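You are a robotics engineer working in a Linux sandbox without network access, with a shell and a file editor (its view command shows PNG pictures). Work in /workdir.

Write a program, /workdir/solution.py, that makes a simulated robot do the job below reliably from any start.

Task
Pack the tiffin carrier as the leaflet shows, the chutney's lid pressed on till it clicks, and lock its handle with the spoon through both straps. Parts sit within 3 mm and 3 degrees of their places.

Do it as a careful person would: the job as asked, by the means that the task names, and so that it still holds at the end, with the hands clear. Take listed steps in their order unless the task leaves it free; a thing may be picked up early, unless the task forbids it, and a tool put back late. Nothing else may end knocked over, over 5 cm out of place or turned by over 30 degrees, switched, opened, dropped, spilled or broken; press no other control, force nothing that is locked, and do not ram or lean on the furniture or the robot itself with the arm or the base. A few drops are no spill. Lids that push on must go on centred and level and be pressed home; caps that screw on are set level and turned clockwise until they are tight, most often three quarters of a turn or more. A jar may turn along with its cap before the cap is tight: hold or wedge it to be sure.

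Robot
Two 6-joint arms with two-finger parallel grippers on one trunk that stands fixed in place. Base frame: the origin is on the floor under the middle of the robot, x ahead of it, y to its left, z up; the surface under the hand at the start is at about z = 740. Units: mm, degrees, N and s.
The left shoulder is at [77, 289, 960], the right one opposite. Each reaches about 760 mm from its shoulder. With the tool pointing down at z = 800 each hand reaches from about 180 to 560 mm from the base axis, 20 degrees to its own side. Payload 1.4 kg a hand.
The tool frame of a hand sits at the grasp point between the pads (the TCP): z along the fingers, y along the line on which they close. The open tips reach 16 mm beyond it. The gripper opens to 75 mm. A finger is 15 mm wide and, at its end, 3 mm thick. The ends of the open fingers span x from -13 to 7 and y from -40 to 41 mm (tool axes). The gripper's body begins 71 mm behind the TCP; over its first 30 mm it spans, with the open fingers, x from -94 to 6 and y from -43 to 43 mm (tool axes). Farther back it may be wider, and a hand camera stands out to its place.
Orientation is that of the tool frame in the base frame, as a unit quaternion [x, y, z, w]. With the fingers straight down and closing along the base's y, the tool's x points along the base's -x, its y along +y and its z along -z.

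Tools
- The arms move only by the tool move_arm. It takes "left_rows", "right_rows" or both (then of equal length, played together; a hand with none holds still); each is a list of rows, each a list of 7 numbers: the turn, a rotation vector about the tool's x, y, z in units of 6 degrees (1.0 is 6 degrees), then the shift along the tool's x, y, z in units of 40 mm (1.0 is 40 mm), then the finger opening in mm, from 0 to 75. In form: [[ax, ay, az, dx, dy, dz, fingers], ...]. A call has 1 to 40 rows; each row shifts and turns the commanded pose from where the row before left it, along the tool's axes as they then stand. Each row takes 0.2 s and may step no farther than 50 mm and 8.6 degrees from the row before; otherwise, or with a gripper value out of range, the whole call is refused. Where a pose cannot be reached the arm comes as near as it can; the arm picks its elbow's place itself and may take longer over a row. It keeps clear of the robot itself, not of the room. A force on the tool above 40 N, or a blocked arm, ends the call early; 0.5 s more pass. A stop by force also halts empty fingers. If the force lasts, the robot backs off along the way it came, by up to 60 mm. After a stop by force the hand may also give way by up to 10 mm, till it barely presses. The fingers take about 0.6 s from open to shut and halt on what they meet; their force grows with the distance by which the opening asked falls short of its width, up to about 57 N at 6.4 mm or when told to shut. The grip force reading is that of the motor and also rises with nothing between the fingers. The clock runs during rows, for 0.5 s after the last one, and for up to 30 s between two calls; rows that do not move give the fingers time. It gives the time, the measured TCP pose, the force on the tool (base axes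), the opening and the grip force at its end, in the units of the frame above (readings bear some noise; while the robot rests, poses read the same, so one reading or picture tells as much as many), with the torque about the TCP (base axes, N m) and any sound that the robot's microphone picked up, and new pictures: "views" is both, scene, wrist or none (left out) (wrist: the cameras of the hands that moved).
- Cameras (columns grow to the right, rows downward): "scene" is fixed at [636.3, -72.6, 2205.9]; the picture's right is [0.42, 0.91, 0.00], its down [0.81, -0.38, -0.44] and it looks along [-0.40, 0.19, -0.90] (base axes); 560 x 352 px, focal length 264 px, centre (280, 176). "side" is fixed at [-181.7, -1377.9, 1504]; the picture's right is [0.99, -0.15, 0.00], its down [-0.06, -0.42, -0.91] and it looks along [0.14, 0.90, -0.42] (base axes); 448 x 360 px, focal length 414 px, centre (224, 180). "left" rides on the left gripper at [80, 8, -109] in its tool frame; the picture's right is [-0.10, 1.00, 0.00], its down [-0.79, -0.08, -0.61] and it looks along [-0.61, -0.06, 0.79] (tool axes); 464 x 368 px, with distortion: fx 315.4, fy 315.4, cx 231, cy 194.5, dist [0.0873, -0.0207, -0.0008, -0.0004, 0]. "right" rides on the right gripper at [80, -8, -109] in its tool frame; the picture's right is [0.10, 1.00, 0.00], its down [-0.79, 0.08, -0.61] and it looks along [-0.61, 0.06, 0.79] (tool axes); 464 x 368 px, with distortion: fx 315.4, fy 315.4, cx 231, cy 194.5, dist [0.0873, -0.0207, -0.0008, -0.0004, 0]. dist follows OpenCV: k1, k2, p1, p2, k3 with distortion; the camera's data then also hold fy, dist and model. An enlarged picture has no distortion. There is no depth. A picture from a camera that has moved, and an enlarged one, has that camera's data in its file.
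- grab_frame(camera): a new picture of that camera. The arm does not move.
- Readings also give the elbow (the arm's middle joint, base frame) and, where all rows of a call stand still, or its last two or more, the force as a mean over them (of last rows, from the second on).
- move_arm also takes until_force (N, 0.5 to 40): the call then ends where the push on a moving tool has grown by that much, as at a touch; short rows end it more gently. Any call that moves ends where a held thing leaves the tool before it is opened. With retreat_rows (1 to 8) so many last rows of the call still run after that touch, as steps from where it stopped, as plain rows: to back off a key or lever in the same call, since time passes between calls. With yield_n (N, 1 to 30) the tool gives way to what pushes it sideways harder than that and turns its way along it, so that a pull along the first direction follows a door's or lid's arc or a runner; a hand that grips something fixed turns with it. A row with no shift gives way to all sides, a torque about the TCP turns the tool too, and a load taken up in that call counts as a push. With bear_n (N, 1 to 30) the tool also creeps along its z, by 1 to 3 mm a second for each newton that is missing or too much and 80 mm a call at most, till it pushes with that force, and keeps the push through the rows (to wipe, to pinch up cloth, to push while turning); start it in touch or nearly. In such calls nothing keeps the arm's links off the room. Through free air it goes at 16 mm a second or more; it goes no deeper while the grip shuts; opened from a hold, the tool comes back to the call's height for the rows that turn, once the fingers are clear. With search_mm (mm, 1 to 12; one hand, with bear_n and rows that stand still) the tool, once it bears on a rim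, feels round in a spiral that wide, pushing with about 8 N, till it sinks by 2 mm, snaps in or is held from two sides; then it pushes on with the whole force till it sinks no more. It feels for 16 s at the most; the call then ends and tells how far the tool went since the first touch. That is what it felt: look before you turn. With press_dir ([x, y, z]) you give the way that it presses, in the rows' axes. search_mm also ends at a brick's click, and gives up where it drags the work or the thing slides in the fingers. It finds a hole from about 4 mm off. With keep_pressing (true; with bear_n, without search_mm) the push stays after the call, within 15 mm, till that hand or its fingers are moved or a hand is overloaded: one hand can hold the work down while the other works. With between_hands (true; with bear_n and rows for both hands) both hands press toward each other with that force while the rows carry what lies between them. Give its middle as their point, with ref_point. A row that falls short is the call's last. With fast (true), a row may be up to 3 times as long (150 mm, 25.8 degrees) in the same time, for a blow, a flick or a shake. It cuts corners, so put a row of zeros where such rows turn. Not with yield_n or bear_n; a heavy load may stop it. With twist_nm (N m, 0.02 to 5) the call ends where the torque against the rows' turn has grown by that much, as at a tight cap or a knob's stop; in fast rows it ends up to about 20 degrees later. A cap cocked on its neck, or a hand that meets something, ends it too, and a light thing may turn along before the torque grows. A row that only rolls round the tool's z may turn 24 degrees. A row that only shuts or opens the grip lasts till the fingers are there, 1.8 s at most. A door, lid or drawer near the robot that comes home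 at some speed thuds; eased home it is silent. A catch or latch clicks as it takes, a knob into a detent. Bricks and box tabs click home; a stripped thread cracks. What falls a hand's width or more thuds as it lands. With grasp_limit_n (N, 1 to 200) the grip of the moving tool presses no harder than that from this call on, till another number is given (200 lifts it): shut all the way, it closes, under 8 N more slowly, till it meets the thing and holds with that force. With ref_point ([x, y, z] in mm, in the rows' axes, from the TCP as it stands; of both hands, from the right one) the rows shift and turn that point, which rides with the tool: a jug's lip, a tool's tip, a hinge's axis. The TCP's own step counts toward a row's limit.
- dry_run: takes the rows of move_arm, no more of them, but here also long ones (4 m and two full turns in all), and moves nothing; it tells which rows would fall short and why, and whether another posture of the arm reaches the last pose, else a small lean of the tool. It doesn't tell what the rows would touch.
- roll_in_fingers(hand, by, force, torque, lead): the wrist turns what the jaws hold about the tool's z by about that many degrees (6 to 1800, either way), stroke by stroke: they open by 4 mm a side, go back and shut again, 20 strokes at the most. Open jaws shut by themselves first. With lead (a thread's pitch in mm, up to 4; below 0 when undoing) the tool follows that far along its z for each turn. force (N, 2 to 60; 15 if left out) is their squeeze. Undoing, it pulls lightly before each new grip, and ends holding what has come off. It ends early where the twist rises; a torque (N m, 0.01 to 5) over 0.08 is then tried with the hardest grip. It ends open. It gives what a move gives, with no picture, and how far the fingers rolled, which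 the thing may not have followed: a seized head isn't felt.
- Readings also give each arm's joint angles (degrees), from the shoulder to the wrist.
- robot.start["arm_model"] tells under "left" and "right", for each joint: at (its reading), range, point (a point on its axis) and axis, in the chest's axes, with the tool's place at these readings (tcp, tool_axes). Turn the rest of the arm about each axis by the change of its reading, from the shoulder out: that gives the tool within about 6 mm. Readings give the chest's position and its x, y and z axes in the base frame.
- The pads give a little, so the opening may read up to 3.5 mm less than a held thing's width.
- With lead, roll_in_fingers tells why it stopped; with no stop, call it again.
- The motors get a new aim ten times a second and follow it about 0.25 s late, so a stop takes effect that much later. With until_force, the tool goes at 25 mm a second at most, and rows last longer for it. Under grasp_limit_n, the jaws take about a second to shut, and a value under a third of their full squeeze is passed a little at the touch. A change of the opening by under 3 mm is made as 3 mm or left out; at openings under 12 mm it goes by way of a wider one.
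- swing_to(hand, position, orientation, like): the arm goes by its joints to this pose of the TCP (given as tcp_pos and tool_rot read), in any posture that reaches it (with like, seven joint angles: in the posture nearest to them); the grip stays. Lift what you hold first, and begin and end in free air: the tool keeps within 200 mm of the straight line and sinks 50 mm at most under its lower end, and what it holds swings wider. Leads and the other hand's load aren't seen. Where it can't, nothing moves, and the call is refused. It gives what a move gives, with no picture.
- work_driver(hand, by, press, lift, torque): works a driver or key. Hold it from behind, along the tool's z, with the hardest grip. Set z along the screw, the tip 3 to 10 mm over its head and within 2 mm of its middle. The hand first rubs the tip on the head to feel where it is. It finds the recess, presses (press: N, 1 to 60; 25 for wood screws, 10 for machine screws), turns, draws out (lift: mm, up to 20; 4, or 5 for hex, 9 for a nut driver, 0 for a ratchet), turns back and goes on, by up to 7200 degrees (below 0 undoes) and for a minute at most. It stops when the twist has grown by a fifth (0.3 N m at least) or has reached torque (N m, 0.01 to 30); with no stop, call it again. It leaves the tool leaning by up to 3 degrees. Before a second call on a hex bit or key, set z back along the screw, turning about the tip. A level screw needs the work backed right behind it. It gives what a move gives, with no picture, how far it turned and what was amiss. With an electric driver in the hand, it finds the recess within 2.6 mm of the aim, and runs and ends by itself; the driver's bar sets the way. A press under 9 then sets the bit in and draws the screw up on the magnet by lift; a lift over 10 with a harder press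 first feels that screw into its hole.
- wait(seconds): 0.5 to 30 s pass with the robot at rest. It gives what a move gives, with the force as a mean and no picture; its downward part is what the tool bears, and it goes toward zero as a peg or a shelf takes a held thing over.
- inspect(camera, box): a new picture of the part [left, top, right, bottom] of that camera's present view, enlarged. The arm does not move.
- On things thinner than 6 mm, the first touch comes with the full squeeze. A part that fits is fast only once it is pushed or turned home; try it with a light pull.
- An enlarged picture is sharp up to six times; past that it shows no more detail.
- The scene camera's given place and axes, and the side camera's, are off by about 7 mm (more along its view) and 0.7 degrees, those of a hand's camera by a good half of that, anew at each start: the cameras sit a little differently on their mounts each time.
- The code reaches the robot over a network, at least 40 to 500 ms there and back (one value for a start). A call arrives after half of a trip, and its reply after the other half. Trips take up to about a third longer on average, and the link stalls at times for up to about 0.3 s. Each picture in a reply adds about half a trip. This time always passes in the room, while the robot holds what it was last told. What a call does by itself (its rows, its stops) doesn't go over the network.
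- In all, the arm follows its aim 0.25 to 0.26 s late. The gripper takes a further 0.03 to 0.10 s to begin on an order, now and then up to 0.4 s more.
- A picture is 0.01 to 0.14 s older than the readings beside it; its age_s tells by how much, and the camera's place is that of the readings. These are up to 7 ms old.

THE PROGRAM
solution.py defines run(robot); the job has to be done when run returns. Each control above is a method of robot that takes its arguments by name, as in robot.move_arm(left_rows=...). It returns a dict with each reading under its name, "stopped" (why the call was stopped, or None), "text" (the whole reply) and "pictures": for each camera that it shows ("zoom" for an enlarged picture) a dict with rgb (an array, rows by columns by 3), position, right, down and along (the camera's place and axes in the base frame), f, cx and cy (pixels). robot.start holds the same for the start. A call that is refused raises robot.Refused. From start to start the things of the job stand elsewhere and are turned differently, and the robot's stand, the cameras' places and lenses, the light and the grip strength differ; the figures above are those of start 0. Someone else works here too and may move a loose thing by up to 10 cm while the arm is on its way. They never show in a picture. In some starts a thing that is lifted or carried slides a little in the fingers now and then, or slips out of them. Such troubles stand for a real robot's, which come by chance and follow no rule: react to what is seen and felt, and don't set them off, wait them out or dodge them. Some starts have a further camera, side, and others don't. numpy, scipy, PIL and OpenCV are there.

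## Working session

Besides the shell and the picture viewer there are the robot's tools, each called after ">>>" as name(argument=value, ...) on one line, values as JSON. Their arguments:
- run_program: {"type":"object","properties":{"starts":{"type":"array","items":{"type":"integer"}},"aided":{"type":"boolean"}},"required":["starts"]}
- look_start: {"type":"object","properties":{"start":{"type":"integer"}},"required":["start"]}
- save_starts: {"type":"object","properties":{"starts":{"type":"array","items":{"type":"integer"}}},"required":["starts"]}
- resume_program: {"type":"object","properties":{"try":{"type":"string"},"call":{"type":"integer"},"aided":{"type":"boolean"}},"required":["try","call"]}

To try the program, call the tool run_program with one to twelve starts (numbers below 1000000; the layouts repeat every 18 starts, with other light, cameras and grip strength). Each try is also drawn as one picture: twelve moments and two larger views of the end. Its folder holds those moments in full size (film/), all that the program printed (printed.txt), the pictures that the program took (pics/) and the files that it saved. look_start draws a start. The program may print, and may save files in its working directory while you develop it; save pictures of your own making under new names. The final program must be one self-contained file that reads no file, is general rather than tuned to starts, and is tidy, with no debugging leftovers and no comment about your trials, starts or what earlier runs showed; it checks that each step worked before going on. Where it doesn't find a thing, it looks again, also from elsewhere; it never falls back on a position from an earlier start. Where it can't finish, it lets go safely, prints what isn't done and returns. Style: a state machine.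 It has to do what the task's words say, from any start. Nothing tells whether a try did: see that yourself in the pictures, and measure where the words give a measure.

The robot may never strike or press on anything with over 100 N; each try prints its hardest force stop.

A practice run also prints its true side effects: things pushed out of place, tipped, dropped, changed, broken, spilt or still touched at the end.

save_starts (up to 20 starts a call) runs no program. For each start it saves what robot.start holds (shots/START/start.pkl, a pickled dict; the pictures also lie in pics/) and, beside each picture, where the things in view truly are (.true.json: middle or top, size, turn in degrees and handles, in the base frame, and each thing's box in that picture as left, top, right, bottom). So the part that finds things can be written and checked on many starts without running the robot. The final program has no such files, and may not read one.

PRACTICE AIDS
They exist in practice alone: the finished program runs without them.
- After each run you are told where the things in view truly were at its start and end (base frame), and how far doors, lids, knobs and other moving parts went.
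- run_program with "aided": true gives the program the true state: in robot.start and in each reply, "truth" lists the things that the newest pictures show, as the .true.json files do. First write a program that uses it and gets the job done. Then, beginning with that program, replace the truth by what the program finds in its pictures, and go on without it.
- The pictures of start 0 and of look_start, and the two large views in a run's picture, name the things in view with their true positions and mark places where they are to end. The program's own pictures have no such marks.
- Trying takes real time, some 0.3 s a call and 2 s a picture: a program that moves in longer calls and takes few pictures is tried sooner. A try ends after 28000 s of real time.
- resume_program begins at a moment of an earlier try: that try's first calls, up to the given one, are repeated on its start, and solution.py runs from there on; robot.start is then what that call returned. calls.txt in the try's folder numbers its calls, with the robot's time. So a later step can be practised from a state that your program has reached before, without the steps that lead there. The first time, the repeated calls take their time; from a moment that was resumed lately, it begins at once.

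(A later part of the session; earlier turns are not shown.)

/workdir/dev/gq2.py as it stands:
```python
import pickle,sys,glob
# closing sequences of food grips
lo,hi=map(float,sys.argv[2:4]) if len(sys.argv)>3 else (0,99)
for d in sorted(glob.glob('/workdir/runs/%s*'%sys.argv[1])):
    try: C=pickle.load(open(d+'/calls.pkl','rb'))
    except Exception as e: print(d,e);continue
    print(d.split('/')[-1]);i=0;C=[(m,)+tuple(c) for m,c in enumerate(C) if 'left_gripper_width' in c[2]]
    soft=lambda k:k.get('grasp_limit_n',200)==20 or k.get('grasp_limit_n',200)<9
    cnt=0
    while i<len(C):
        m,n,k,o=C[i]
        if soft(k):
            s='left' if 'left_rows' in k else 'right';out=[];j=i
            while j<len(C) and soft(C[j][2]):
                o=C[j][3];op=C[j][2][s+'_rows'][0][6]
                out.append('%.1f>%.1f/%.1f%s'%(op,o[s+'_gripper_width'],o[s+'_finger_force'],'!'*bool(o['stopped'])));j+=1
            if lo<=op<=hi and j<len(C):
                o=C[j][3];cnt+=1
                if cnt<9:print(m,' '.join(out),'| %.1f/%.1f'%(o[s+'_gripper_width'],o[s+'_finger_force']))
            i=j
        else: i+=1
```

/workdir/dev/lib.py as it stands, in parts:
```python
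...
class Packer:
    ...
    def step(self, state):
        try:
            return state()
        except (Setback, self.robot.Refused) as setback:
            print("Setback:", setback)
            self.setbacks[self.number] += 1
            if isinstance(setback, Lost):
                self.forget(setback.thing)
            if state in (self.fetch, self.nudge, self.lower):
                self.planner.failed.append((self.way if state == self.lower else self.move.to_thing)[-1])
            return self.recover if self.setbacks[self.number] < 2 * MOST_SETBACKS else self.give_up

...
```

>>> run_program(starts=[57,58,60,61,63,64,65,66,67,68,69,70])

```text
start 57: the program ran to its end; ended at 3470 s after 1500 calls; force stops 0; side effects: none; picture: runs/047_start57/film.png
truly, at the start (base frame, mm): carrier frame middle [479.0, -61.0, 824.0], turned -101.0 degrees; tiffin tin middle [347.0, 101.0, 763.0], turned 86.0 degrees; tiffin tin middle [327.0, 259.0, 763.0], turned 80.0 degrees; tiffin tin middle [497.0, 311.0, 763.0], turned 102.0 degrees; shallow tiffin lid middle [502.0, 133.0, 748.0], turned 83.0 degrees; fried paddu dumpling middle [377.0, -216.0, 757.0], turned -18.0 degrees; fried paddu dumpling middle [376.0, -307.0, 757.0], turned -94.0 degrees; fried paddu dumpling middle [314.0, -379.0, 757.0], turned -13.0 degrees; fried paddu dumpling middle [394.0, -446.0, 753.0], turned 131.0 degrees; small idli middle [361.0, -111.0, 750.0], turned 1.0 degrees; small idli middle [394.0, -382.0, 754.0], turned 98.0 degrees; small idli middle [515.0, -196.0, 754.0], turned 161.0 degrees; boondi laddu middle [593.0, -414.0, 755.0], turned -156.0 degrees; boondi laddu middle [516.0, -405.0, 759.0], turned 54.0 degrees; chutney cup middle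 [321.0, -33.0, 754.0], turned -24.0 degrees; carrier handle middle [662.0, 200.0, 763.0], turned -86.0 degrees
truly, at the end (base frame, mm): carrier frame middle [479.0, -61.0, 824.0], turned -101.0 degrees; tiffin tin middle [479.0, -61.0, 767.0], turned 74.0 degrees; tiffin tin middle [480.0, -62.0, 809.0], turned -38.0 degrees; tiffin tin middle [480.0, -62.0, 851.0], turned 49.0 degrees; shallow tiffin lid middle [502.0, 133.0, 748.0], turned 83.0 degrees; fried paddu dumpling middle [462.0, -34.0, 761.0], turned 10.0 degrees; fried paddu dumpling middle [453.0, -80.0, 761.0], turned -29.0 degrees; fried paddu dumpling middle [499.0, -87.0, 761.0], turned -2.0 degrees; fried paddu dumpling middle [506.0, -43.0, 761.0], turned -161.0 degrees; small idli middle [470.0, -33.0, 800.0], turned -170.0 degrees; small idli middle [460.0, -83.0, 800.0], turned 92.0 degrees; small idli middle [509.0, -67.0, 800.0], turned 34.0 degrees; boondi laddu middle [459.0, -32.0, 847.0], turned -34.0 degrees; boondi laddu middle [452.0, -79.0, 847.0], turned 13.0 degrees; chutney cup middle [498.0, -64.0, 846.0], turned -71.0 degrees; carrier handle middle [662.0, 200.0, 763.0], turned -86.0 degrees

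start 58: the program ran to its end; ended at 3904 s after 1689 calls; force stops 0; side effects: none; picture: runs/047_start58/film.png
truly, at the start (base frame, mm): carrier frame middle [466.0, 66.0, 824.0], turned -92.0 degrees; tiffin tin middle [351.0, 227.0, 763.0], turned 95.0 degrees; tiffin tin middle [341.0, 396.0, 763.0], turned 100.0 degrees; tiffin tin middle [508.0, 407.0, 763.0], turned 79.0 degrees; shallow tiffin lid middle [521.0, 228.0, 748.0], turned 96.0 degrees; fried paddu dumpling middle [340.0, -53.0, 755.0], turned -58.0 degrees; fried paddu dumpling middle [508.0, -262.0, 757.0], turned 59.0 degrees; fried paddu dumpling middle [328.0, -300.0, 757.0], turned -14.0 degrees; fried paddu dumpling middle [412.0, -64.0, 757.0], turned 44.0 degrees; small idli middle [423.0, -252.0, 754.0], turned 85.0 degrees; small idli middle [401.0, -320.0, 754.0], turned -83.0 degrees; small idli middle [487.0, -110.0, 754.0], turned 138.0 degrees; boondi laddu middle [489.0, -190.0, 759.0], turned 175.0 degrees; boondi laddu middle [598.0, -298.0, 755.0], turned 101.0 degrees; chutney cup middle [637.0, 7.0, 754.0], turned 81.0 degrees; carrier handle middle [646.0, 257.0, 763.0], turned 83.0 degrees
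truly, at the end (base frame, mm): carrier frame middle [466.0, 66.0, 824.0], turned -92.0 degrees; tiffin tin middle [464.0, 66.0, 809.0], turned -7.0 degrees; tiffin tin middle [465.0, 65.0, 767.0], turned -55.0 degrees; tiffin tin middle [463.0, 66.0, 851.0], turned 55.0 degrees; shallow tiffin lid middle [463.0, 65.0, 878.0], turned -165.0 degrees; fried paddu dumpling middle [488.0, 88.0, 761.0], turned 122.0 degrees; fried paddu dumpling middle [487.0, 42.0, 761.0], turned -120.0 degrees; small idli middle [450.0, 92.0, 800.0], turned -45.0 degrees; small idli middle [450.0, 41.0, 800.0], turned -60.0 degrees; boondi laddu middle [438.0, 44.0, 847.0], turned 126.0 degrees; boondi laddu middle [442.0, 92.0, 847.0], turned -161.0 degrees; carrier handle middle [467.0, 66.0, 910.0], turned 88.0 degrees; long locking spoon middle [465.0, 51.0, 890.0], turned -92.0 degrees; noodle sieve middle [543.0, 615.0, 746.0], turned 90.0 degrees; leaf-lined tray middle [409.0, -191.0, 742.0], turned -89.0 degrees

start 60: the program ran to its end; ended at 1763 s after 698 calls; force stops 0; side effects: tf cup is still touched; picture: runs/047_start60/film.png
truly, at the start (base frame, mm): carrier frame middle [457.0, 52.0, 824.0], turned 109.0 degrees; tiffin tin middle [252.0, 209.0, 763.0], turned 102.0 degrees; tiffin tin middle [303.0, 388.0, 763.0], turned 78.0 degrees; tiffin tin middle [466.0, 432.0, 763.0], turned 100.0 degrees; shallow tiffin lid middle [406.0, 214.0, 748.0], turned 89.0 degrees; fried paddu dumpling middle [221.0, -131.0, 757.0], turned -81.0 degrees; fried paddu dumpling middle [251.0, -347.0, 755.0], turned 117.0 degrees; fried paddu dumpling middle [372.0, -116.0, 757.0], turned 73.0 degrees; fried paddu dumpling middle [289.0, -93.0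, 757.0], turned -44.0 degrees; small idli middle [307.0, -204.0, 754.0], turned 67.0 degrees; small idli middle [313.0, -284.0, 754.0], turned 104.0 degrees; small idli middle [557.0, -282.0, 750.0], turned 3.0 degrees; boondi laddu middle [387.0, -198.0, 759.0], turned 178.0 degrees; boondi laddu middle [232.0, -265.0, 759.0], turned 147.0 degrees; chutney cup middle [217.0, 88.0, 754.0], turned 63.0 degrees; carrier handle middle [521.0, 232.0, 763.0], turned -80.0 degrees
truly, at the end (base frame, mm): carrier frame middle [457.0, 52.0, 824.0], turned 109.0 degrees; tiffin tin middle [457.0, 52.0, 809.0], turned -32.0 degrees; tiffin tin middle [457.0, 53.0, 767.0], turned -88.0 degrees; tiffin tin middle [458.0, 52.0, 851.0], turned 59.0 degrees; shallow tiffin lid middle [406.0, 214.0, 748.0], turned 89.0 degrees; fried paddu dumpling middle [471.0, 82.0, 761.0], turned 95.0 degrees; small idli middle [435.0, 70.0, 800.0], turned 162.0 degrees; small idli middle [452.0, 24.0, 800.0], turned -60.0 degrees; small idli middle [485.0, 63.0, 800.0], turned 22.0 degrees; boondi laddu middle [387.0, -198.0, 759.0], turned 178.0 degrees; boondi laddu middle [232.0, -265.0, 759.0], turned 147.0 degrees; chutney cup middle [231.0, 81.0, 817.0], turned 63.0 degrees; carrier handle middle [521.0, 232.0, 763.0], turned -80.0 degrees; long locking spoon middle [491.0, -166.0, 756.0], turned -90.0 degrees; green chutney lid middle [305.0, 35.0, 745.0], turned 100.0 degrees; leaf-lined tray middle [307.0, -204.0, 742.0], turned -86.0 degrees

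start 61: the program ran to its end; ended at 2306 s after 1092 calls; force stops 0; side effects: none; picture: runs/047_start61/film.png
truly, at the start (base frame, mm): carrier frame middle [485.0, 157.0, 824.0], turned -169.0 degrees; tiffin tin middle [235.0, 307.0, 763.0], turned 105.0 degrees; tiffin tin middle [262.0, 477.0, 763.0], turned -1.0 degrees; tiffin tin middle [436.0, 560.0, 763.0], turned 2.0 degrees; shallow tiffin lid middle [401.0, 344.0, 748.0], turned 88.0 degrees; fried paddu dumpling middle [230.0, 0.0, 757.0], turned -88.0 degrees; fried paddu dumpling middle [313.0, 43.0, 757.0], turned -19.0 degrees; fried paddu dumpling middle [235.0, -97.0, 757.0], turned 109.0 degrees; fried paddu dumpling middle [329.0, -88.0, 757.0], turned -63.0 degrees; small idli middle [405.0, -163.0, 754.0], turned 141.0 degrees; small idli middle [493.0, -205.0, 750.0], turned 167.0 degrees; small idli middle [411.0, 9.0, 754.0], turned 172.0 degrees; boondi laddu middle [386.0, -88.0, 759.0], turned 171.0 degrees; boondi laddu middle [593.0, -182.0, 755.0], turned -121.0 degrees; chutney cup middle [238.0, 192.0, 754.0], turned 90.0 degrees; carrier handle middle [562.0, 389.0, 763.0], turned 96.0 degrees
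truly, at the end (base frame, mm): carrier frame middle [485.0, 157.0, 824.0], turned -169.0 degrees; tiffin tin middle [485.0, 158.0, 809.0], turned -150.0 degrees; tiffin tin middle [484.0, 158.0, 767.0], turned 10.0 degrees; tiffin tin middle [486.0, 158.0, 851.0], turned -151.0 degrees; shallow tiffin lid middle [485.0, 157.0, 878.0], turned 28.0 degrees; fried paddu dumpling middle [512.0, 141.0, 761.0], turned -53.0 degrees; small idli middle [491.0, 128.0, 800.0], turned 112.0 degrees; small idli middle [507.0, 177.0, 800.0], turned -123.0 degrees; small idli middle [458.0, 167.0, 800.0], turned -112.0 degrees; boondi laddu middle [457.0, 175.0, 847.0], turned -58.0 degrees; boondi laddu middle [503.0, 186.0, 847.0], turned 77.0 degrees; carrier handle middle [485.0, 157.0, 910.0], turned 12.0 degrees; long locking spoon middle [470.0, 154.0, 890.0], turned -169.0 degrees

start 63: the program ran to its end; ended at 1099 s after 513 calls; force stops 0; side effects: tf paddu2 broken; tf paddu2 is still touched; picture: runs/047_start63/film.png
truly, at the start (base frame, mm): carrier frame middle [498.0, -6.0, 824.0], turned 88.0 degrees; tiffin tin middle [286.0, 159.0, 763.0], turned 90.0 degrees; tiffin tin middle [271.0, 311.0, 763.0], turned 88.0 degrees; tiffin tin middle [443.0, 345.0, 763.0], turned 65.0 degrees; shallow tiffin lid middle [454.0, 155.0, 748.0], turned 83.0 degrees; fried paddu dumpling middle [475.0, -271.0, 757.0], turned 145.0 degrees; fried paddu dumpling middle [360.0, -336.0, 757.0], turned -145.0 degrees; fried paddu dumpling middle [282.0, -378.0, 755.0], turned 160.0 degrees; fried paddu dumpling middle [337.0, -115.0, 757.0], turned -172.0 degrees; small idli middle [351.0, -239.0, 754.0], turned 60.0 degrees; small idli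 middle [653.0, -350.0, 750.0], turned 77.0 degrees; small idli middle [365.0, -24.0, 750.0], turned 62.0 degrees; boondi laddu middle [632.0, -282.0, 755.0], turned 87.0 degrees; boondi laddu middle [427.0, -366.0, 759.0], turned 78.0 degrees; chutney cup middle [274.0, 55.0, 754.0], turned -175.0 degrees; carrier handle middle [563.0, 220.0, 763.0], turned -90.0 degrees
truly, at the end (base frame, mm): carrier frame middle [498.0, -6.0, 824.0], turned 88.0 degrees; tiffin tin middle [498.0, -5.0, 767.0], turned 37.0 degrees; tiffin tin middle [271.0, 311.0, 763.0], turned 88.0 degrees; tiffin tin middle [443.0, 345.0, 763.0], turned 65.0 degrees; shallow tiffin lid middle [454.0, 155.0, 748.0], turned 83.0 degrees; fried paddu dumpling middle [475.0, -271.0, 757.0], turned 145.0 degrees; fried paddu dumpling middle [477.0, 19.0, 761.0], turned -106.0 degrees; fried paddu dumpling middle [252.0, 619.0, 774.0], turned -80.0 degrees; fried paddu dumpling middle [475.0, -27.0, 761.0], turned 141.0 degrees; small idli middle [351.0, -239.0, 754.0], turned 60.0 degrees; small idli middle [653.0, -350.0, 750.0], turned 77.0 degrees; small idli middle [365.0, -24.0, 750.0], turned 62.0 degrees; boondi laddu middle [632.0, -282.0, 755.0], turned 87.0 degrees; boondi laddu middle [427.0, -367.0, 759.0], turned 78.0 degrees; chutney cup middle [274.0, 55.0, 754.0], turned -175.0 degrees; carrier handle middle [563.0, 220.0, 763.0], turned -90.0 degrees

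start 64: the program ran to its end; ended at 2403 s after 1131 calls; force stops 0; side effects: none; picture: runs/047_start64/film.png
truly, at the start (base frame, mm): carrier frame middle [432.0, 100.0, 824.0], turned -87.0 degrees; tiffin tin middle [270.0, 282.0, 763.0], turned 92.0 degrees; tiffin tin middle [287.0, 429.0, 763.0], turned 89.0 degrees; tiffin tin middle [494.0, 515.0, 763.0], turned 99.0 degrees; shallow tiffin lid middle [452.0, 291.0, 748.0], turned 103.0 degrees; fried paddu dumpling middle [292.0, -62.0, 757.0], turned -86.0 degrees; fried paddu dumpling middle [365.0, -18.0, 757.0], turned 37.0 degrees; fried paddu dumpling middle [565.0, -267.0, 753.0], turned -147.0 degrees; fried paddu dumpling middle [544.0, 57.0, 753.0], turned 11.0 degrees; small idli middle [546.0, 150.0, 750.0], turned -103.0 degrees; small idli middle [373.0, -110.0, 754.0], turned -28.0 degrees; small idli middle [294.0, -222.0, 754.0], turned 28.0 degrees; boondi laddu middle [451.0, -144.0, 759.0], turned 173.0 degrees; boondi laddu middle [687.0, -187.0, 755.0], turned -174.0 degrees; chutney cup middle [254.0, 137.0, 754.0], turned 90.0 degrees; carrier handle middle [580.0, 343.0, 763.0], turned -72.0 degrees
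truly, at the end (base frame, mm): carrier frame middle [431.0, 99.0, 824.0], turned -85.0 degrees; tiffin tin middle [431.0, 98.0, 809.0], turned -74.0 degrees; tiffin tin middle [431.0, 98.0, 767.0], turned -85.0 degrees; tiffin tin middle [431.0, 99.0, 851.0], turned 100.0 degrees; shallow tiffin lid middle [431.0, 99.0, 878.0], turned 112.0 degrees; fried paddu dumpling middle [407.0, 120.0, 761.0], turned -161.0 degrees; fried paddu dumpling middle [412.0, 74.0, 761.0], turned -132.0 degrees; fried paddu dumpling middle [453.0, 123.0, 761.0], turned -81.0 degrees; fried paddu dumpling middle [456.0, 77.0, 761.0], turned -7.0 degrees; small idli middle [418.0, 72.0, 800.0], turned -159.0 degrees; small idli middle [415.0, 123.0, 800.0], turned -159.0 degrees; small idli middle [460.0, 101.0, 800.0], turned 102.0 degrees; boondi laddu middle [404.0, 120.0, 847.0], turned -62.0 degrees; boondi laddu middle [410.0, 73.0, 847.0], turned -174.0 degrees; carrier handle middle [432.0, 99.0, 910.0], turned -85.0 degrees; long locking spoon middle [433.0, 84.0, 890.0], turned -85.0 degrees

start 65: the program ran to its end; ended at 3294 s after 1590 calls; force stops 0; side effects: tf paddu3 broken; picture: runs/047_start65/film.png
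truly, at the start (base frame, mm): carrier frame middle [500.0, 10.0, 824.0], turned -108.0 degrees; tiffin tin middle [339.0, 142.0, 763.0], turned 89.0 degrees; tiffin tin middle [355.0, 292.0, 763.0], turned 80.0 degrees; tiffin tin middle [512.0, 355.0, 763.0], turned 83.0 degrees; shallow tiffin lid middle [550.0, 193.0, 748.0], turned 108.0 degrees; fried paddu dumpling middle [323.0, -156.0, 757.0], turned -84.0 degrees; fried paddu dumpling middle [323.0, -236.0, 757.0], turned -47.0 degrees; fried paddu dumpling middle [324.0, -316.0, 757.0], turned -10.0 degrees; fried paddu dumpling middle [504.0, -356.0, 757.0], turned -35.0 degrees; small idli middle [472.0, -132.0, 754.0], turned -61.0 degrees; small idli middle [417.0, -336.0, 754.0], turned -125.0 degrees; small idli middle [634.0, -354.0, 750.0], turned 63.0 degrees; boondi laddu middle [483.0, -235.0, 759.0], turned 175.0 degrees; boondi laddu middle [365.0, -67.0, 756.0], turned -62.0 degrees; chutney cup middle [294.0, 25.0, 754.0], turned 84.0 degrees; carrier handle middle [727.0, 256.0, 763.0], turned 6.0 degrees
truly, at the end (base frame, mm): carrier frame middle [501.0, 11.0, 824.0], turned -107.0 degrees; tiffin tin middle [500.0, 12.0, 809.0], turned 3.0 degrees; tiffin tin middle [501.0, 12.0, 767.0], turned -65.0 degrees; tiffin tin middle [499.0, 11.0, 851.0], turned 17.0 degrees; shallow tiffin lid middle [500.0, 11.0, 878.0], turned 69.0 degrees; fried paddu dumpling middle [472.0, -1.0, 761.0], turned -112.0 degrees; fried paddu dumpling middle [488.0, 41.0, 761.0], turned -77.0 degrees; fried paddu dumpling middle [512.0, -21.0, 761.0], turned 151.0 degrees; fried paddu dumpling middle [528.0, 27.0, 761.0], turned -84.0 degrees; small idli middle [479.0, -8.0, 800.0], turned -148.0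 degrees; small idli middle [494.0, 40.0, 800.0], turned -123.0 degrees; small idli middle [527.0, 4.0, 800.0], turned 54.0 degrees; boondi laddu middle [484.0, 42.0, 847.0], turned -118.0 degrees; boondi laddu middle [472.0, -4.0, 848.0], turned 60.0 degrees; chutney cup middle [517.0, 6.0, 846.0], turned 147.0 degrees; carrier handle middle [502.0, 11.0, 910.0], turned 73.0 degrees

start 66: the program ran to its end; ended at 3397 s after 1611 calls; force stops 0; side effects: none; picture: runs/047_start66/film.png
truly, at the start (base frame, mm): carrier frame middle [490.0, 10.0, 824.0], turned -77.0 degrees; tiffin tin middle [359.0, 174.0, 763.0], turned 84.0 degrees; tiffin tin middle [340.0, 334.0, 763.0], turned 94.0 degrees; tiffin tin middle [540.0, 418.0, 763.0], turned -31.0 degrees; shallow tiffin lid middle [556.0, 172.0, 748.0], turned -81.0 degrees; fried paddu dumpling middle [352.0, -145.0, 757.0], turned -96.0 degrees; fried paddu dumpling middle [508.0, -128.0, 757.0], turned -81.0 degrees; fried paddu dumpling middle [366.0, -222.0, 757.0], turned -103.0 degrees; fried paddu dumpling middle [430.0, -160.0, 757.0], turned 15.0 degrees; small idli middle [515.0, -396.0, 753.0], turned 135.0 degrees; small idli middle [431.0, -288.0, 754.0], turned -6.0 degrees; small idli middle [501.0, -233.0, 754.0], turned -83.0 degrees; boondi laddu middle [667.0, -255.0, 755.0], turned 119.0 degrees; boondi laddu middle [723.0, -325.0, 755.0], turned 136.0 degrees; chutney cup middle [355.0, 51.0, 754.0], turned 86.0 degrees; carrier handle middle [666.0, 33.0, 763.0], turned 86.0 degrees
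truly, at the end (base frame, mm): carrier frame middle [490.0, 10.0, 824.0], turned -77.0 degrees; tiffin tin middle [488.0, 10.0, 809.0], turned 20.0 degrees; tiffin tin middle [489.0, 10.0, 767.0], turned -33.0 degrees; tiffin tin middle [489.0, 9.0, 851.0], turned -91.0 degrees; shallow tiffin lid middle [489.0, 8.0, 878.0], turned -70.0 degrees; fried paddu dumpling middle [475.0, -17.0, 761.0], turned -96.0 degrees; fried paddu dumpling middle [518.0, -6.0, 761.0], turned -147.0 degrees; fried paddu dumpling middle [463.0, 26.0, 761.0], turned -68.0 degrees; fried paddu dumpling middle [506.0, 39.0, 761.0], turned 69.0 degrees; small idli middle [518.0, 18.0, 800.0], turned -119.0 degrees; small idli middle [469.0, 33.0, 800.0], turned 47.0 degrees; small idli middle [474.0, -18.0, 800.0], turned -45.0 degrees; boondi laddu middle [461.0, 27.0, 847.0], turned -138.0 degrees; boondi laddu middle [472.0, -19.0, 847.0], turned -145.0 degrees; chutney cup middle [507.0, 13.0, 846.0], turned 52.0 degrees; carrier handle middle [490.0, 12.0, 910.0], turned 103.0 degrees

start 67: the program ran to its end; ended at 924 s after 399 calls; force stops 0; side effects: tf paddu1 broken; picture: runs/047_start67/film.png
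truly, at the start (base frame, mm): carrier frame middle [446.0, 111.0, 824.0], turned -111.0 degrees; tiffin tin middle [271.0, 255.0, 763.0], turned 91.0 degrees; tiffin tin middle [276.0, 402.0, 763.0], turned 95.0 degrees; tiffin tin middle [444.0, 423.0, 763.0], turned 97.0 degrees; shallow tiffin lid middle [437.0, 273.0, 748.0], turned 87.0 degrees; fried paddu dumpling middle [296.0, -102.0, 757.0], turned 91.0 degrees; fried paddu dumpling middle [297.0, -179.0, 757.0], turned -119.0 degrees; fried paddu dumpling middle [314.0, -256.0, 757.0], turned -91.0 degrees; fried paddu dumpling middle [380.0, -23.0, 757.0], turned -146.0 degrees; small idli middle [575.0, -272.0, 750.0], turned 57.0 degrees; small idli middle [390.0, -251.0, 754.0], turned 56.0 degrees; small idli middle [584.0, 183.0, 750.0], turned 91.0 degrees; boondi laddu middle [451.0, -149.0, 759.0], turned 174.0 degrees; boondi laddu middle [476.0, -297.0, 755.0], turned -179.0 degrees; chutney cup middle [297.0, 154.0, 754.0], turned 80.0 degrees; carrier handle middle [638.0, 393.0, 763.0], turned 60.0 degrees
truly, at the end (base frame, mm): carrier frame middle [446.0, 111.0, 824.0], turned -111.0 degrees; tiffin tin middle [271.0, 256.0, 763.0], turned 91.0 degrees; tiffin tin middle [276.0, 402.0, 763.0], turned 95.0 degrees; tiffin tin middle [445.0, 111.0, 767.0], turned 2.0 degrees; shallow tiffin lid middle [437.0, 273.0, 748.0], turned 87.0 degrees; fried paddu dumpling middle [415.0, 96.0, 761.0], turned 90.0 degrees; fried paddu dumpling middle [330.0, 206.0, 757.0], turned 35.0 degrees; fried paddu dumpling middle [314.0, -256.0, 757.0], turned -91.0 degrees; fried paddu dumpling middle [380.0, -23.0, 757.0], turned -146.0 degrees; small idli middle [575.0, -272.0, 750.0], turned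 57.0 degrees; small idli middle [390.0, -251.0, 754.0], turned 56.0 degrees; small idli middle [584.0, 183.0, 750.0], turned 91.0 degrees; boondi laddu middle [451.0, -149.0, 759.0], turned 174.0 degrees; boondi laddu middle [476.0, -297.0, 755.0], turned -179.0 degrees; chutney cup middle [297.0, 154.0, 754.0], turned 80.0 degrees; carrier handle middle [638.0, 393.0, 763.0], turned 60.0 degrees

start 68: the program ran to its end; ended at 2874 s after 1258 calls; force stops 0; side effects: none; picture: runs/047_start68/film.png
truly, at the start (base frame, mm): carrier frame middle [413.0, 13.0, 824.0], turned -29.0 degrees; tiffin tin middle [298.0, 207.0, 763.0], turned 102.0 degrees; tiffin tin middle [352.0, 429.0, 763.0], turned -118.0 degrees; tiffin tin middle [637.0, 369.0, 763.0], turned 122.0 degrees; shallow tiffin lid middle [465.0, 207.0, 748.0], turned -15.0 degrees; fried paddu dumpling middle [296.0, -115.0, 757.0], turned -87.0 degrees; fried paddu dumpling middle [383.0, -311.0, 757.0], turned -175.0 degrees; fried paddu dumpling middle [307.0, -298.0, 757.0], turned -82.0 degrees; fried paddu dumpling middle [376.0, -118.0, 757.0], turned 24.0 degrees; small idli middle [372.0, -198.0, 754.0], turned 61.0 degrees; small idli middle [566.0, -302.0, 750.0], turned 26.0 degrees; small idli middle [456.0, -121.0, 754.0], turned 135.0 degrees; boondi laddu middle [452.0, -201.0, 759.0], turned 172.0 degrees; boondi laddu middle [442.0, -328.0, 759.0], turned 75.0 degrees; chutney cup middle [261.0, 71.0, 754.0], turned 86.0 degrees; carrier handle middle [607.0, 94.0, 763.0], turned 93.0 degrees
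truly, at the end (base frame, mm): carrier frame middle [413.0, 13.0, 824.0], turned -29.0 degrees; tiffin tin middle [414.0, 13.0, 767.0], turned 148.0 degrees; tiffin tin middle [413.0, 14.0, 809.0], turned 124.0 degrees; tiffin tin middle [412.0, 14.0, 851.0], turned 69.0 degrees; shallow tiffin lid middle [413.0, 14.0, 878.0], turned -116.0 degrees; fried paddu dumpling middle [383.0, 5.0, 761.0], turned -46.0 degrees; fried paddu dumpling middle [424.0, -18.0, 761.0], turned -152.0 degrees; fried paddu dumpling middle [445.0, 21.0, 761.0], turned 16.0 degrees; fried paddu dumpling middle [403.0, 44.0, 761.0], turned 77.0 degrees; small idli middle [397.0, 39.0, 800.0], turned 66.0 degrees; small idli middle [443.0, 14.0, 800.0], turned -116.0 degrees; small idli middle [399.0, -12.0, 800.0], turned -104.0 degrees; boondi laddu middle [444.0, 24.0, 847.0], turned -142.0 degrees; boondi laddu middle [403.0, 48.0, 847.0], turned 132.0 degrees; chutney cup middle [403.0, -3.0, 846.0], turned -112.0 degrees; carrier handle middle [414.0, 12.0, 910.0], turned 151.0 degrees

start 69: the program ran to its end; ended at 2319 s after 1058 calls; force stops 0; side effects: none; picture: runs/047_start69/film.png
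truly, at the start (base frame, mm): carrier frame middle [387.0, 149.0, 824.0], turned -102.0 degrees; tiffin tin middle [255.0, 318.0, 763.0], turned 99.0 degrees; tiffin tin middle [269.0, 484.0, 763.0], turned 93.0 degrees; tiffin tin middle [442.0, 589.0, 763.0], turned -21.0 degrees; shallow tiffin lid middle [424.0, 347.0, 748.0], turned 96.0 degrees; fried paddu dumpling middle [276.0, 35.0, 757.0], turned 2.0 degrees; fried paddu dumpling middle [269.0, -145.0, 757.0], turned 87.0 degrees; fried paddu dumpling middle [292.0, -250.0, 753.0], turned 139.0 degrees; fried paddu dumpling middle [338.0, 25.0, 757.0], turned 116.0 degrees; small idli middle [259.0, -37.0, 754.0], turned 50.0 degrees; small idli middle [402.0, -195.0, 754.0], turned 22.0 degrees; small idli middle [409.0, 22.0, 754.0], turned 165.0 degrees; boondi laddu middle [418.0, -94.0, 759.0], turned 173.0 degrees; boondi laddu middle [532.0, -215.0, 755.0], turned -155.0 degrees; chutney cup middle [251.0, 195.0, 754.0], turned -133.0 degrees; carrier handle middle [532.0, 321.0, 763.0], turned -96.0 degrees
truly, at the end (base frame, mm): carrier frame middle [387.0, 149.0, 824.0], turned -102.0 degrees; tiffin tin middle [387.0, 148.0, 809.0], turned -95.0 degrees; tiffin tin middle [387.0, 149.0, 767.0], turned -53.0 degrees; tiffin tin middle [387.0, 149.0, 851.0], turned -53.0 degrees; shallow tiffin lid middle [386.0, 149.0, 879.0], turned 103.0 degrees; fried paddu dumpling middle [360.0, 132.0, 761.0], turned 63.0 degrees; fried paddu dumpling middle [413.0, 167.0, 761.0], turned 86.0 degrees; fried paddu dumpling middle [403.0, 122.0, 761.0], turned 38.0 degrees; small idli middle [415.0, 141.0, 800.0], turned 64.0 degrees; small idli middle [378.0, 177.0, 800.0], turned -103.0 degrees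; boondi laddu middle [359.0, 132.0, 847.0], turned 126.0 degrees; boondi laddu middle [368.0, 179.0, 847.0], turned -58.0 degrees; carrier handle middle [387.0, 151.0, 911.0], turned 78.0 degrees; long locking spoon middle [383.0, 135.0, 890.0], turned -103.0 degrees; green chutney lid middle [404.0, 147.0, 857.0], turned -4.0 degrees

start 70: the program ran to its end; ended at 2875 s after 1298 calls; force stops 0; side effects: none; picture: runs/047_start70/film.png
truly, at the start (base frame, mm): carrier frame middle [487.0, 13.0, 824.0], turned -85.0 degrees; tiffin tin middle [320.0, 161.0, 763.0], turned 91.0 degrees; tiffin tin middle [373.0, 374.0, 763.0], turned 73.0 degrees; tiffin tin middle [566.0, 330.0, 763.0], turned -5.0 degrees; shallow tiffin lid middle [503.0, 175.0, 748.0], turned 87.0 degrees; fried paddu dumpling middle [458.0, -91.0, 754.0], turned -92.0 degrees; fried paddu dumpling middle [424.0, -237.0, 757.0], turned -115.0 degrees; fried paddu dumpling middle [513.0, -376.0, 755.0], turned 99.0 degrees; fried paddu dumpling middle [320.0, -315.0, 757.0], turned 31.0 degrees; small idli middle [334.0, -154.0, 754.0], turned 67.0 degrees; small idli middle [390.0, -369.0, 753.0], turned 48.0 degrees; small idli middle [528.0, -142.0, 754.0], turned -5.0 degrees; boondi laddu middle [483.0, -235.0, 759.0], turned 173.0 degrees; boondi laddu middle [683.0, -202.0, 755.0], turned -77.0 degrees; chutney cup middle [324.0, 50.0, 754.0], turned 12.0 degrees; carrier handle middle [637.0, 94.0, 763.0], turned -113.0 degrees
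truly, at the end (base frame, mm): carrier frame middle [487.0, 12.0, 824.0], turned -84.0 degrees; tiffin tin middle [488.0, 11.0, 809.0], turned -13.0 degrees; tiffin tin middle [487.0, 12.0, 767.0], turned -36.0 degrees; tiffin tin middle [488.0, 10.0, 851.0], turned -48.0 degrees; shallow tiffin lid middle [488.0, 11.0, 879.0], turned 70.0 degrees; fried paddu dumpling middle [467.0, -14.0, 761.0], turned 152.0 degrees; fried paddu dumpling middle [512.0, -9.0, 761.0], turned -58.0 degrees; fried paddu dumpling middle [506.0, 36.0, 761.0], turned 175.0 degrees; fried paddu dumpling middle [463.0, 32.0, 761.0], turned 15.0 degrees; small idli middle [471.0, 34.0, 800.0], turned -23.0 degrees; small idli middle [517.0, 14.0, 800.0], turned 7.0 degrees; small idli middle [476.0, -17.0, 800.0], turned -60.0 degrees; boondi laddu middle [461.0, 34.0, 847.0], turned -132.0 degrees; boondi laddu middle [467.0, -16.0, 847.0], turned -36.0 degrees; chutney cup middle [506.0, 12.0, 846.0], turned 82.0 degrees; carrier handle middle [488.0, 12.0, 911.0], turned -84.0 degrees
```

```bash
cd /workdir && for d in runs/047_*; do echo "== $d"; grep '!!' $d/trace.txt | grep -v "move_arm stopped in row . (.* hand): the held" | sed 's/Setback: //; s/!! //' | cut -c1-70 | paste -sd'|' | cut -c1-900; done
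```

```text
== runs/047_start57
169 the paddu is not where it was|315 OFF [0.1 1.9 -0.7] t0.0 |342 OFF [-1.7 1 0.6] t0.0 |685 the right arm was stopped: stopped in row 8 (right hand): the held|742 OFF [-1.7 -0.5 -0.8] t0.0 |962 the chutney lid is not where it was|1024 the chutney lid is not where it was|1086 the chutney lid is not where it was|1201 the chutney lid is not where it was|1263 the chutney lid is not where it was|1323 the chutney lid is not where it was|1436 the chutney lid is not where it was|1500 the chutney lid is not where it was|1500 Not done: chutney lid not packed, lid not packed, handle not pack
== runs/047_start58
225 OFF [-1.8 2.2 0.1] t0.0 [1]|362 the paddu is not where it was|438 the right arm was stopped: stopped in row 8 (right hand): the held|565 the left arm was stopped: out of reach|680 OFF [2 0.2 -0.6] t0.0 |750 OFF [2.2 -1 -0.4] t0.0 |879 OFF [-2.3 0.4 -0.7] t0.2 |977 the left arm was stopped: out of reach|978 the left arm was stopped: out of reach|984 OFF [-7 -13 -0.6] t0.0 [11]|988 the left arm was stopped: out of reach|1099 OFF [-1.3 -1.6 -0.5] t0.0 [11]|1157 the laddu is held up|1190 OFF [-0.6 -2.2 -0.4] t0.0 |1222 OFF [0.7 -1.8 -0.8] t0.0 |1329 move_arm None ['heard: snap']|1338 OFF [-0.6 -2.8 -1.1] t1.5 |1367 OFF [0.5 -2.2 -0.5] t0.5 |1405 OFF [1.8 1.6 -0.7] t0.2 |1479 OFF [0.2 3.3 1.2] t5.1 |1539 the left arm was stopped: stopped in row 6 (left hand): the held |1689 The carrier is packed and locked.
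== runs/047_start60
310 OFF [-5.2 1.5 -0.1] t0.0 |688 no free way for the left arm|689 no free way for the left arm|690 no free way for the left arm|691 no free way for the left arm|692 no free way for the left arm|693 no free way for the left arm|694 no free way for the left arm|695 no free way for the left arm|696 no free way for the left arm|697 no free way for the left arm|698 no free way for the left arm
== runs/047_start61
319 move_arm stopped in row 10 (left hand): the held thing left the to|319 the left arm was stopped: stopped in row 10 (left hand): the held |595 the tin is held up|795 OFF [1.7 -0.3 -0.1] t0.0 |875 move_arm None ['heard: snap']|884 OFF [0.2 2.9 -0.2] t0.7 |1023 the spoon has slid in the fingers|1092 The carrier is packed and locked.
== runs/047_start63
296 the paddu has slid in the fingers|318 the paddu is not where it was|421 the paddu is not where it was|426 the paddu is not where it was|465 the paddu has slipped out of the fingers|478 the paddu has slipped out of the fingers|483 the paddu has slipped out of the fingers|488 the paddu has slipped out of the fingers|493 the paddu has slipped out of the fingers|505 the paddu has slipped out of the fingers|513 the paddu has slipped out of the fingers
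== runs/047_start64
218 OFF [1.5 2.9 -0.] t0.0 |494 the idli is held up|788 OFF [-0.9 1.4 -2.3] t0.0 |944 move_arm None ['heard: snap']|1131 The carrier is packed and locked.
== runs/047_start65
237 OFF [0.2 2.5 -0.6] t0.0 [1]|392 OFF [0.3 -4 -0.9] t0.0 [3]|421 OFF [1.6 -1 -1.1] t0.0 [3]|450 OFF [1.4 -1.4 -0.7] t0.0 [3]|500 the paddu has slipped out of the fingers|572 OFF [0.2 7.3 -7.1] t0.0 |614 the paddu has moved|677 OFF [1.8 4.6 -1.9] t0.0 |718 OFF [-1.3 0.3 -3.6] t0.0 |964 OFF [0.9 1.6 -0.7] t0.0 |1255 move_arm None ['heard: snap']|1264 OFF [1.5 1.9 -0.8] t1.4 |1293 OFF [1.1 -1.4 -0.7] t1.2 |1519 the spoon has slid in the fingers|1590 Not done: paddu off its place
== runs/047_start66
365 OFF [0.7 -1.5 -0.] t0.0 |506 OFF [-1.5 1.3 -1.1] t0.0 |605 OFF [-0.2 -1.9 -0.5] t0.0 |609 the idli is not where it was|713 OFF [-1.1 -3.9 -0.8] t0.0 [6]|744 OFF [-1.5 2.6 -1.1] t0.0 |790 the idli is not where it was|831 OFF [-1.4 -6 0.3] t0.0 |860 OFF [1.8 -1.5 -1.2] t0.0 [7]|1211 move_arm None ['heard: snap']|1219 OFF [2.4 -0.8 -0.3] t1.2 |1335 OFF [0.8 2.2 1.] t0.5 |1604 the right arm cannot reach there|1611 Not done: idli off its place
== runs/047_start67
135 the tin is held up|274 OFF [1.5 -1.1 -0.1] t0.0 |280 the paddu has moved|284 the paddu is not where it was|373 the paddu has slipped out of the fingers|375 the paddu has slipped out of the fingers|381 the paddu has slipped out of the fingers|386 the paddu is not where it was|388 the paddu has slipped out of the fingers|392 the paddu has slipped out of the fingers|399 Not done: paddu not packed, paddu not packed, paddu not packed, ti
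== runs/047_start68
212 OFF [0.1 -1.7 -0.] t0.0 [1, 2, 3]|302 OFF [1.8 0.4 -0.3] t0.0 [1]|377 OFF [-1 -1.8 -1.] t0.0 [1]|551 OFF [-1.6 -0.1 -0.4] t0.0 [6]|935 move_arm None ['heard: snap']|997 OFF [-0.5 -1.5 4.2] t4.0 |1258 The carrier is packed and locked.
== runs/047_start69
124 the tin has slid in the fingers|800 move_arm None ['heard: snap']|1058 The carrier is packed and locked.
== runs/047_start70
267 OFF [-1.7 -2.9 0.5] t0.0 |302 OFF [1.2 1.4 0.1] t0.0 |338 the paddu is not where it was|684 OFF [-3.7 0.9 -0.9] t0.0 |875 OFF [1.4 1.1 0.] t0.0 |1047 move_arm None ['heard: snap']|1078 no hand can get a view|1291 the right arm cannot reach there|1298 The carrier is packed and locked.
```

```bash
cd /workdir && for s in 63 65 67; do python3 dev/gq2.py 047_start$s 33 34; done
```

```text
047_start63
177 47.5>47.0/0.0 44.0>44.0/0.0 40.5>41.0/0.1 37.0>37.1/0.3 33.5>33.5/3.6! 33.5>33.3/3.5 | 33.3/3.5
237 47.5>47.0/0.1 44.0>44.0/0.0 40.5>41.0/0.0 37.0>37.2/1.6 33.5>33.7/4.4! 33.5>33.7/4.8 | 33.7/4.7
283 47.5>47.7/0.0 44.0>43.7/0.1 40.5>40.7/0.0 37.0>37.0/1.7! 37.0>37.0/1.2 33.5>33.5/0.1! 33.5>33.7/1.2 | 33.7/1.3
296 33.5>33.7/1.4 | 33.7/1.2
406 47.5>47.7/0.1 44.0>43.8/0.1 40.5>40.7/0.1 37.0>37.0/0.4 33.5>34.2/0.4! 33.5>33.7/2.0 | 33.7/2.3
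421 33.5>33.7/1.8 | 33.7/1.8
426 33.5>33.7/1.4 | 33.7/2.1
457 47.5>47.7/0.0 44.0>43.7/0.0 40.5>40.7/0.0 37.0>36.7/0.0 33.5>33.5/0.6 | 33.5/1.1
047_start65
192 47.5>47.7/0.1 44.0>43.7/0.0 40.5>40.6/0.1 37.0>36.9/1.0! 37.0>36.9/0.7 33.5>33.2/4.6! 33.5>33.2/4.0 | 33.2/4.3
246 37.8>37.5/0.3 33.5>33.2/4.2! 33.5>33.2/3.8 | 33.2/4.3
271 47.5>47.1/0.1 44.0>44.0/0.1 40.5>40.0/0.0 37.0>37.2/0.4 33.5>34.1/2.7 | 34.1/2.4
319 47.5>47.1/0.1 44.0>44.0/0.1 40.5>40.9/0.0 37.0>35.3/1.5 33.5>33.2/3.9 | 33.2/4.4
355 47.5>47.1/0.0 44.0>44.0/0.1 40.5>40.9/0.0 37.0>35.3/1.3! 37.0>35.3/1.9 33.5>32.9/4.3! 33.5>32.9/3.8 | 32.9/3.8
405 37.8>36.3/1.9 33.5>33.8/3.9 | 33.8/3.5
433 37.8>37.8/0.0 33.5>33.5/2.5! 33.5>33.5/2.2 | 33.5/2.6
462 37.8>37.5/0.1 33.5>33.2/3.2! 33.5>33.2/3.2 | 33.2/2.4
047_start67
191 47.5>48.0/0.0 44.0>44.0/0.0 40.5>40.9/0.1 37.0>37.2/1.3 33.5>34.1/3.7 | 34.1/4.5
233 47.5>47.1/0.0 44.0>44.0/0.0 40.5>40.9/0.0 37.0>37.2/1.6 33.5>33.5/1.4! 33.5>33.5/1.2 | 33.5/1.2
370 37.8>39.1/0.0 33.5>33.5/0.9 | 33.5/0.2
373 33.5>33.5/0.7 | 33.5/0.4
375 33.5>33.5/0.7 | 33.5/0.6
381 33.5>33.5/0.9 | 33.5/0.8
386 33.5>33.5/0.8 | 33.5/0.5
388 33.5>33.5/0.9 | 33.5/0.6
```

```bash
cd /workdir && ls -t dev/*.py | head -20; ls -dt runs/* | head -40 | tail -18; cat dev/b.sh dev/build.py; grep -l "grasp_limit" dev/e*.py
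```

```text
dev/lib.py
dev/p1.py
dev/gq2.py
dev/gq.py
dev/util.py
dev/t42.py
dev/t41.py
dev/t40.py
dev/e_5.py
dev/st.py
dev/e_4.py
dev/t39.py
dev/t37.py
dev/e_3.py
dev/t38.py
dev/e_2.py
dev/e_1.py
dev/sq.py
dev/pq.py
dev/jq.py
runs/046_start50
runs/046_start46
runs/045_start47
runs/045_start23
runs/045_start39
runs/045_start44
runs/045_start50
runs/045_start33
runs/045_start36
runs/045_start46
runs/045_start35
runs/045_start48
runs/044_start34
runs/044_start32
runs/044_start31
runs/044_start27
runs/044_start25
runs/044_start28
#!/bin/bash
cd /workdir; [ -n "$1" ] && echo "$1" > dev/cfg.json; python3 dev/build.py dev/util.py dev/e9.py dev/wrap.py && python3 -m py_compile solution.py
import sys,glob
s=''.join(open(f).read() for f in sorted(glob.glob('/workdir/src/*.py')))
open('/workdir/dev/lib.py','w').write(s)
if sys.argv[1:]!=['-']:
    open('/workdir/solution.py','w').write(s.rstrip('\n')+'\n'+''.join('\n\n'+open(f).read() for f in sys.argv[1:]))
```

```bash
cd /workdir && cat dev/e_5.py | head -40; cat dev/util.py; cat dev/t42.py | head -20
```

```text
from ed import *
sub('src/i_plan.py',("(tips > TABLE_Z - 1)","(tips > TABLE_Z - 2.5)"),
("""            costs = 12 * np.exp(-gaps / 2.5) + 3 * np.exp(-margins[index] / 2) + crowding / 8
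""","""            scraping = np.maximum(0, TABLE_Z - tips[index])
            costs = 12 * np.exp(-gaps / 2.5) + 3 * np.exp(-margins[index] / 2) + crowding / 8 + 0.8 * scraping
"""))
sub('src/j_hands.py',(", scales=(1, 3), least=0.72):",", scales=(1, 3)):"),("fit.support < least","fit.support < 0.55"),
("def refit_load(room, arm, views, spread, **options):","def refit_load(room, arm, views, spread, scales=(1, 3)):"),("arm.pose, arm.held, **options)","arm.pose, arm.held, scales)"),
("arm.grip.slack, scales=scales)","arm.grip.slack, scales)"))
sub('src/k_packer.py',(", scales=[1], least=0.5)",", scales=[1])"),(", least=0.6)",")"),("def measure_load(self, views, spread, **options):","def measure_load(self, views, spread):"),("views, spread, **options)","views, spread)"),
("""        things = []
        for shape, count in KIT.items():
            things += find(shape, views, things, count, near=things[0].pose[:3, 3] if things and shape is not TIN else None)
""","""        things, leaflet = [], find_leaflet(calibration.points, room.rng)
        for shape, count in KIT.items():
            near = things[0].pose[:3, 3] if things and shape is not TIN else None
            things += find(shape, views, [leaflet, *things], count, near=near)
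"""),("room.fixtures[1] = find_leaflet(calibration.points, room.rng)","room.fixtures[1] = leaflet"),
("""            return find(shape, views, room.things, 1, area, None if shape is TIN else room.frame.middle, levels)
""","""            return find(shape, views, known, 1, area, None if shape is TIN else room.frame.middle, levels, least=1.05)
"""),("""        if shape is FRAME:
            return self.search_carrier

""","""        if shape is FRAME:
            return self.search_carrier
        known = [room.fixtures[1], *room.things]

"""),("likely_poses(shape, views, room.things, WHOLE_TABLE","likely_poses(shape, views, known, WHOLE_TABLE"))
sub('src/g_find.py',("near=None, levels=()):","near=None, levels=(), least=1.17):"),("merit > 1.17","merit > least"))
import pickle, os
PARK=np.array([-25,-10,90,60,90,0.])
LOG=[];KEPT=[]
def calibrated(robot,s):
    arms=[Arm(robot,h) for h in('left','right')]
    for a,c in zip(arms,pickle.load(open(f'/workdir/dev/cal{s}.pkl','rb'))): a.offsets,a.base_error,a.flex,a.mount=c
    return arms
NV=[0,0]
def keep(v,tag,**kw):
    LOG.append(dict({k:x for k,x in v.__dict__.items() if k not in('arm','screening')},side=v.arm.side,tag=tag,**kw));KEPT.append(v);NV[0]+=1
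    if len(LOG)>=16: save(10)
    return v
def save(n=99):
    for e,v in zip(LOG,KEPT): e['scr']=[(t.shape.opening,t.pose) for t in v.screening[2:]];e['pose']=v.pose;e['hand']=v.hand
    pickle.dump(LOG[:n],open('log%03d.pkl'%NV[1],'wb'));NV[1]+=1;del LOG[:n],KEPT[:n]
def zoom(a,p,r,tag,**kw):
    cam=a.pose@a.mount;l=transform(inverse(cam),np.array(p,float));f=l[:2]/l[2];r2=f@f
    u=315.4*f*(1+.0873*r2-.0207*r2*r2)+[231,194.5];h=max(31,315.4*r/l[2])*np.array([1.26,1])
    return keep(a.look(np.r_[np.maximum(u-h,0),np.minimum(u+h,[464,368])]),tag,**kw)
def viewq(a,target,eye,zmin=950,n=30000,seed=0):
    rng=np.random.default_rng(seed);target=np.array(target,float)
    E=eye+rng.normal(size=(n,3))*rng.uniform(0,80,(n,1));d=unit(target-E)
    l=unit(np.c_[rng.uniform(-.4,.4,n),rng.uniform(-.42,-.25,n),np.ones(n)])
    def basis(z,x): x=unit(x-z*(x*z).sum(-1,keepdims=True));return np.stack([x,np.cross(z,x),z],-1)
    T=pose(basis(d,rng.normal(size=(n,3)))@basis(l,EX).swapaxes(1,2),E)@inverse(a.mount)
    q=a.chain.backward(T);ok=(a.chain.margin(q)>8)&(transform(T,[[0,0,16],[-94,0,-71],[100,0,-109],[-44,0,-200]])[:,:,2].min(1)>zmin)
    i=np.argmin(np.where(ok,length(E-eye)+.2*np.nan_to_num(np.abs(q-a.q).max(1)),1e9));return a.joints_for(T[i])
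def safe_swing(a,q,zmin=940):
    for via in ([],[np.r_[(q[0]+a.q[0])/2,-10,80,50,90,(q[5]+a.q[5])/2]]):
        z=a.chain.forward(joint_path([a.q,*via,q],4))[:,2,3]
        if z.min()>=min(zmin,z[0],z[-1])-1: break
    a.swing(*via,q);a.robot.wait(seconds=.5)
def load_scene(arms,room,s):
    d=pickle.load(open(f'/workdir/dev/scene{s}.pkl','rb'));SH={x.name:x for x in COLOURS}
    for a,c in zip(arms,d['arms']): a.__dict__.update(c)
    room.things=[Thing(SH[n],p) for n,p in d['things']];room.bare=(np.vstack([d['bare'][0]]+[t.pose[:3,3] for t in room.things if t.shape.soft]),np.r_[d['bare'][1],[32 for t in room.things if t.shape.soft]]);room.frame=room.things[0];room.floor=TABLE_Z
    room.fixtures[1:]=[Thing(Shape('leaflet',boxes=d['leaf'][0]),d['leaf'][1]),Thing(NEIGHBOURS,shift(0,max(t.skin[:,1].max() for t in room.things),TABLE_Z))]
def _named():
    g=globals();return {n:o for n,o in g.items() if isinstance(o,(Shape,Thing)) or isinstance(o,type) and o.__module__==Shape.__module__}
def dump_state(obj,f,robot):
    ids={id(o):n for n,o in _named().items()};ids[id(robot)]='robot'
    class Pk(pickle.Pickler):
        def persistent_id(s,o): return ids.get(id(o))
    with open(f,'wb') as h: Pk(h).dump(obj)
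def load_state(f,robot=None):
    d=dict(_named(),robot=robot)
    class M:
        def __new__(c,*a): return Move(*a) if len(a)==8 else Move(*a[:2],None,*a[2:])
    d['Move']=M
    class U(pickle.Unpickler):
        def persistent_load(s,n): return d[n]
    r=U(open(f,'rb')).load();a,b=r[0].arms;a.twin,b.twin=b,a;[x.__dict__.setdefault('trail',[]) for x in (a,b)]
    return r
from dv import *
for r,f in (('045_start44','state0740_recover'),('045_start47','state0327_recover')):
    p,_=load_state(rundir(r)+'/%s.pkl'%f);room=p.room;a=p.arms[0];a.trail=[]
    print(a.q,a.pose[:3,3],hpr(a.pose),a.twin.pose[:3,3],hpr(a.twin.pose),room.leeway(a,np.array([a.q,PARKED])))
    print(room.leeway(a,joint_path([a.q,PARKED],5)).round())
    t0=time.time();q=room.postures(a,3000);q=q[room.leeway(a,q)>30];print(len(q),time.time()-t0)
    n=0
    for v in q[:100]:
        ok=[room.leeway(a,joint_path([e,v],4)).min()>16 for e in (a.q,PARKED)];n+=np.array([*ok,all(ok)])
    print(n,time.time()-t0)
    for i in range(3):
        t0=time.time()
        try: print(np.round(room.route(a,PARKED)))
        except Setback as e: print(e,time.time()-t0)
```

```bash
cd /workdir && cat > solution.py <<'E'
import pickle, numpy as np
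def run(robot):
    out=[]
    def go(op,lim,n,wig):
        rows=[[0,0,0,0,0,0,op] for _ in range(n)]
        rows[0][3]=wig
        o=robot.move_arm(left_rows=rows,right_rows=rows,grasp_limit_n=lim)
        return o['left_gripper_width'],o['right_gripper_width'],o['time']
    sg=1
    for lim in (200,20,3):
        for n,wig in ((1,0),(5,0),(5,0.02)):
            for step in (1.2,2,3.05,3.5,4.3,7):
                go(75,200,1,0);w=[go(55,200,1,0)]
                for k in range(1,6):
                    sg=-sg
                    w.append(go(55-k*step,lim,n,wig*sg))
                out.append((lim,n,wig,step,w))
    pickle.dump(out,open('g.pkl','wb'))
E
echo ok
```

```text
ok
```

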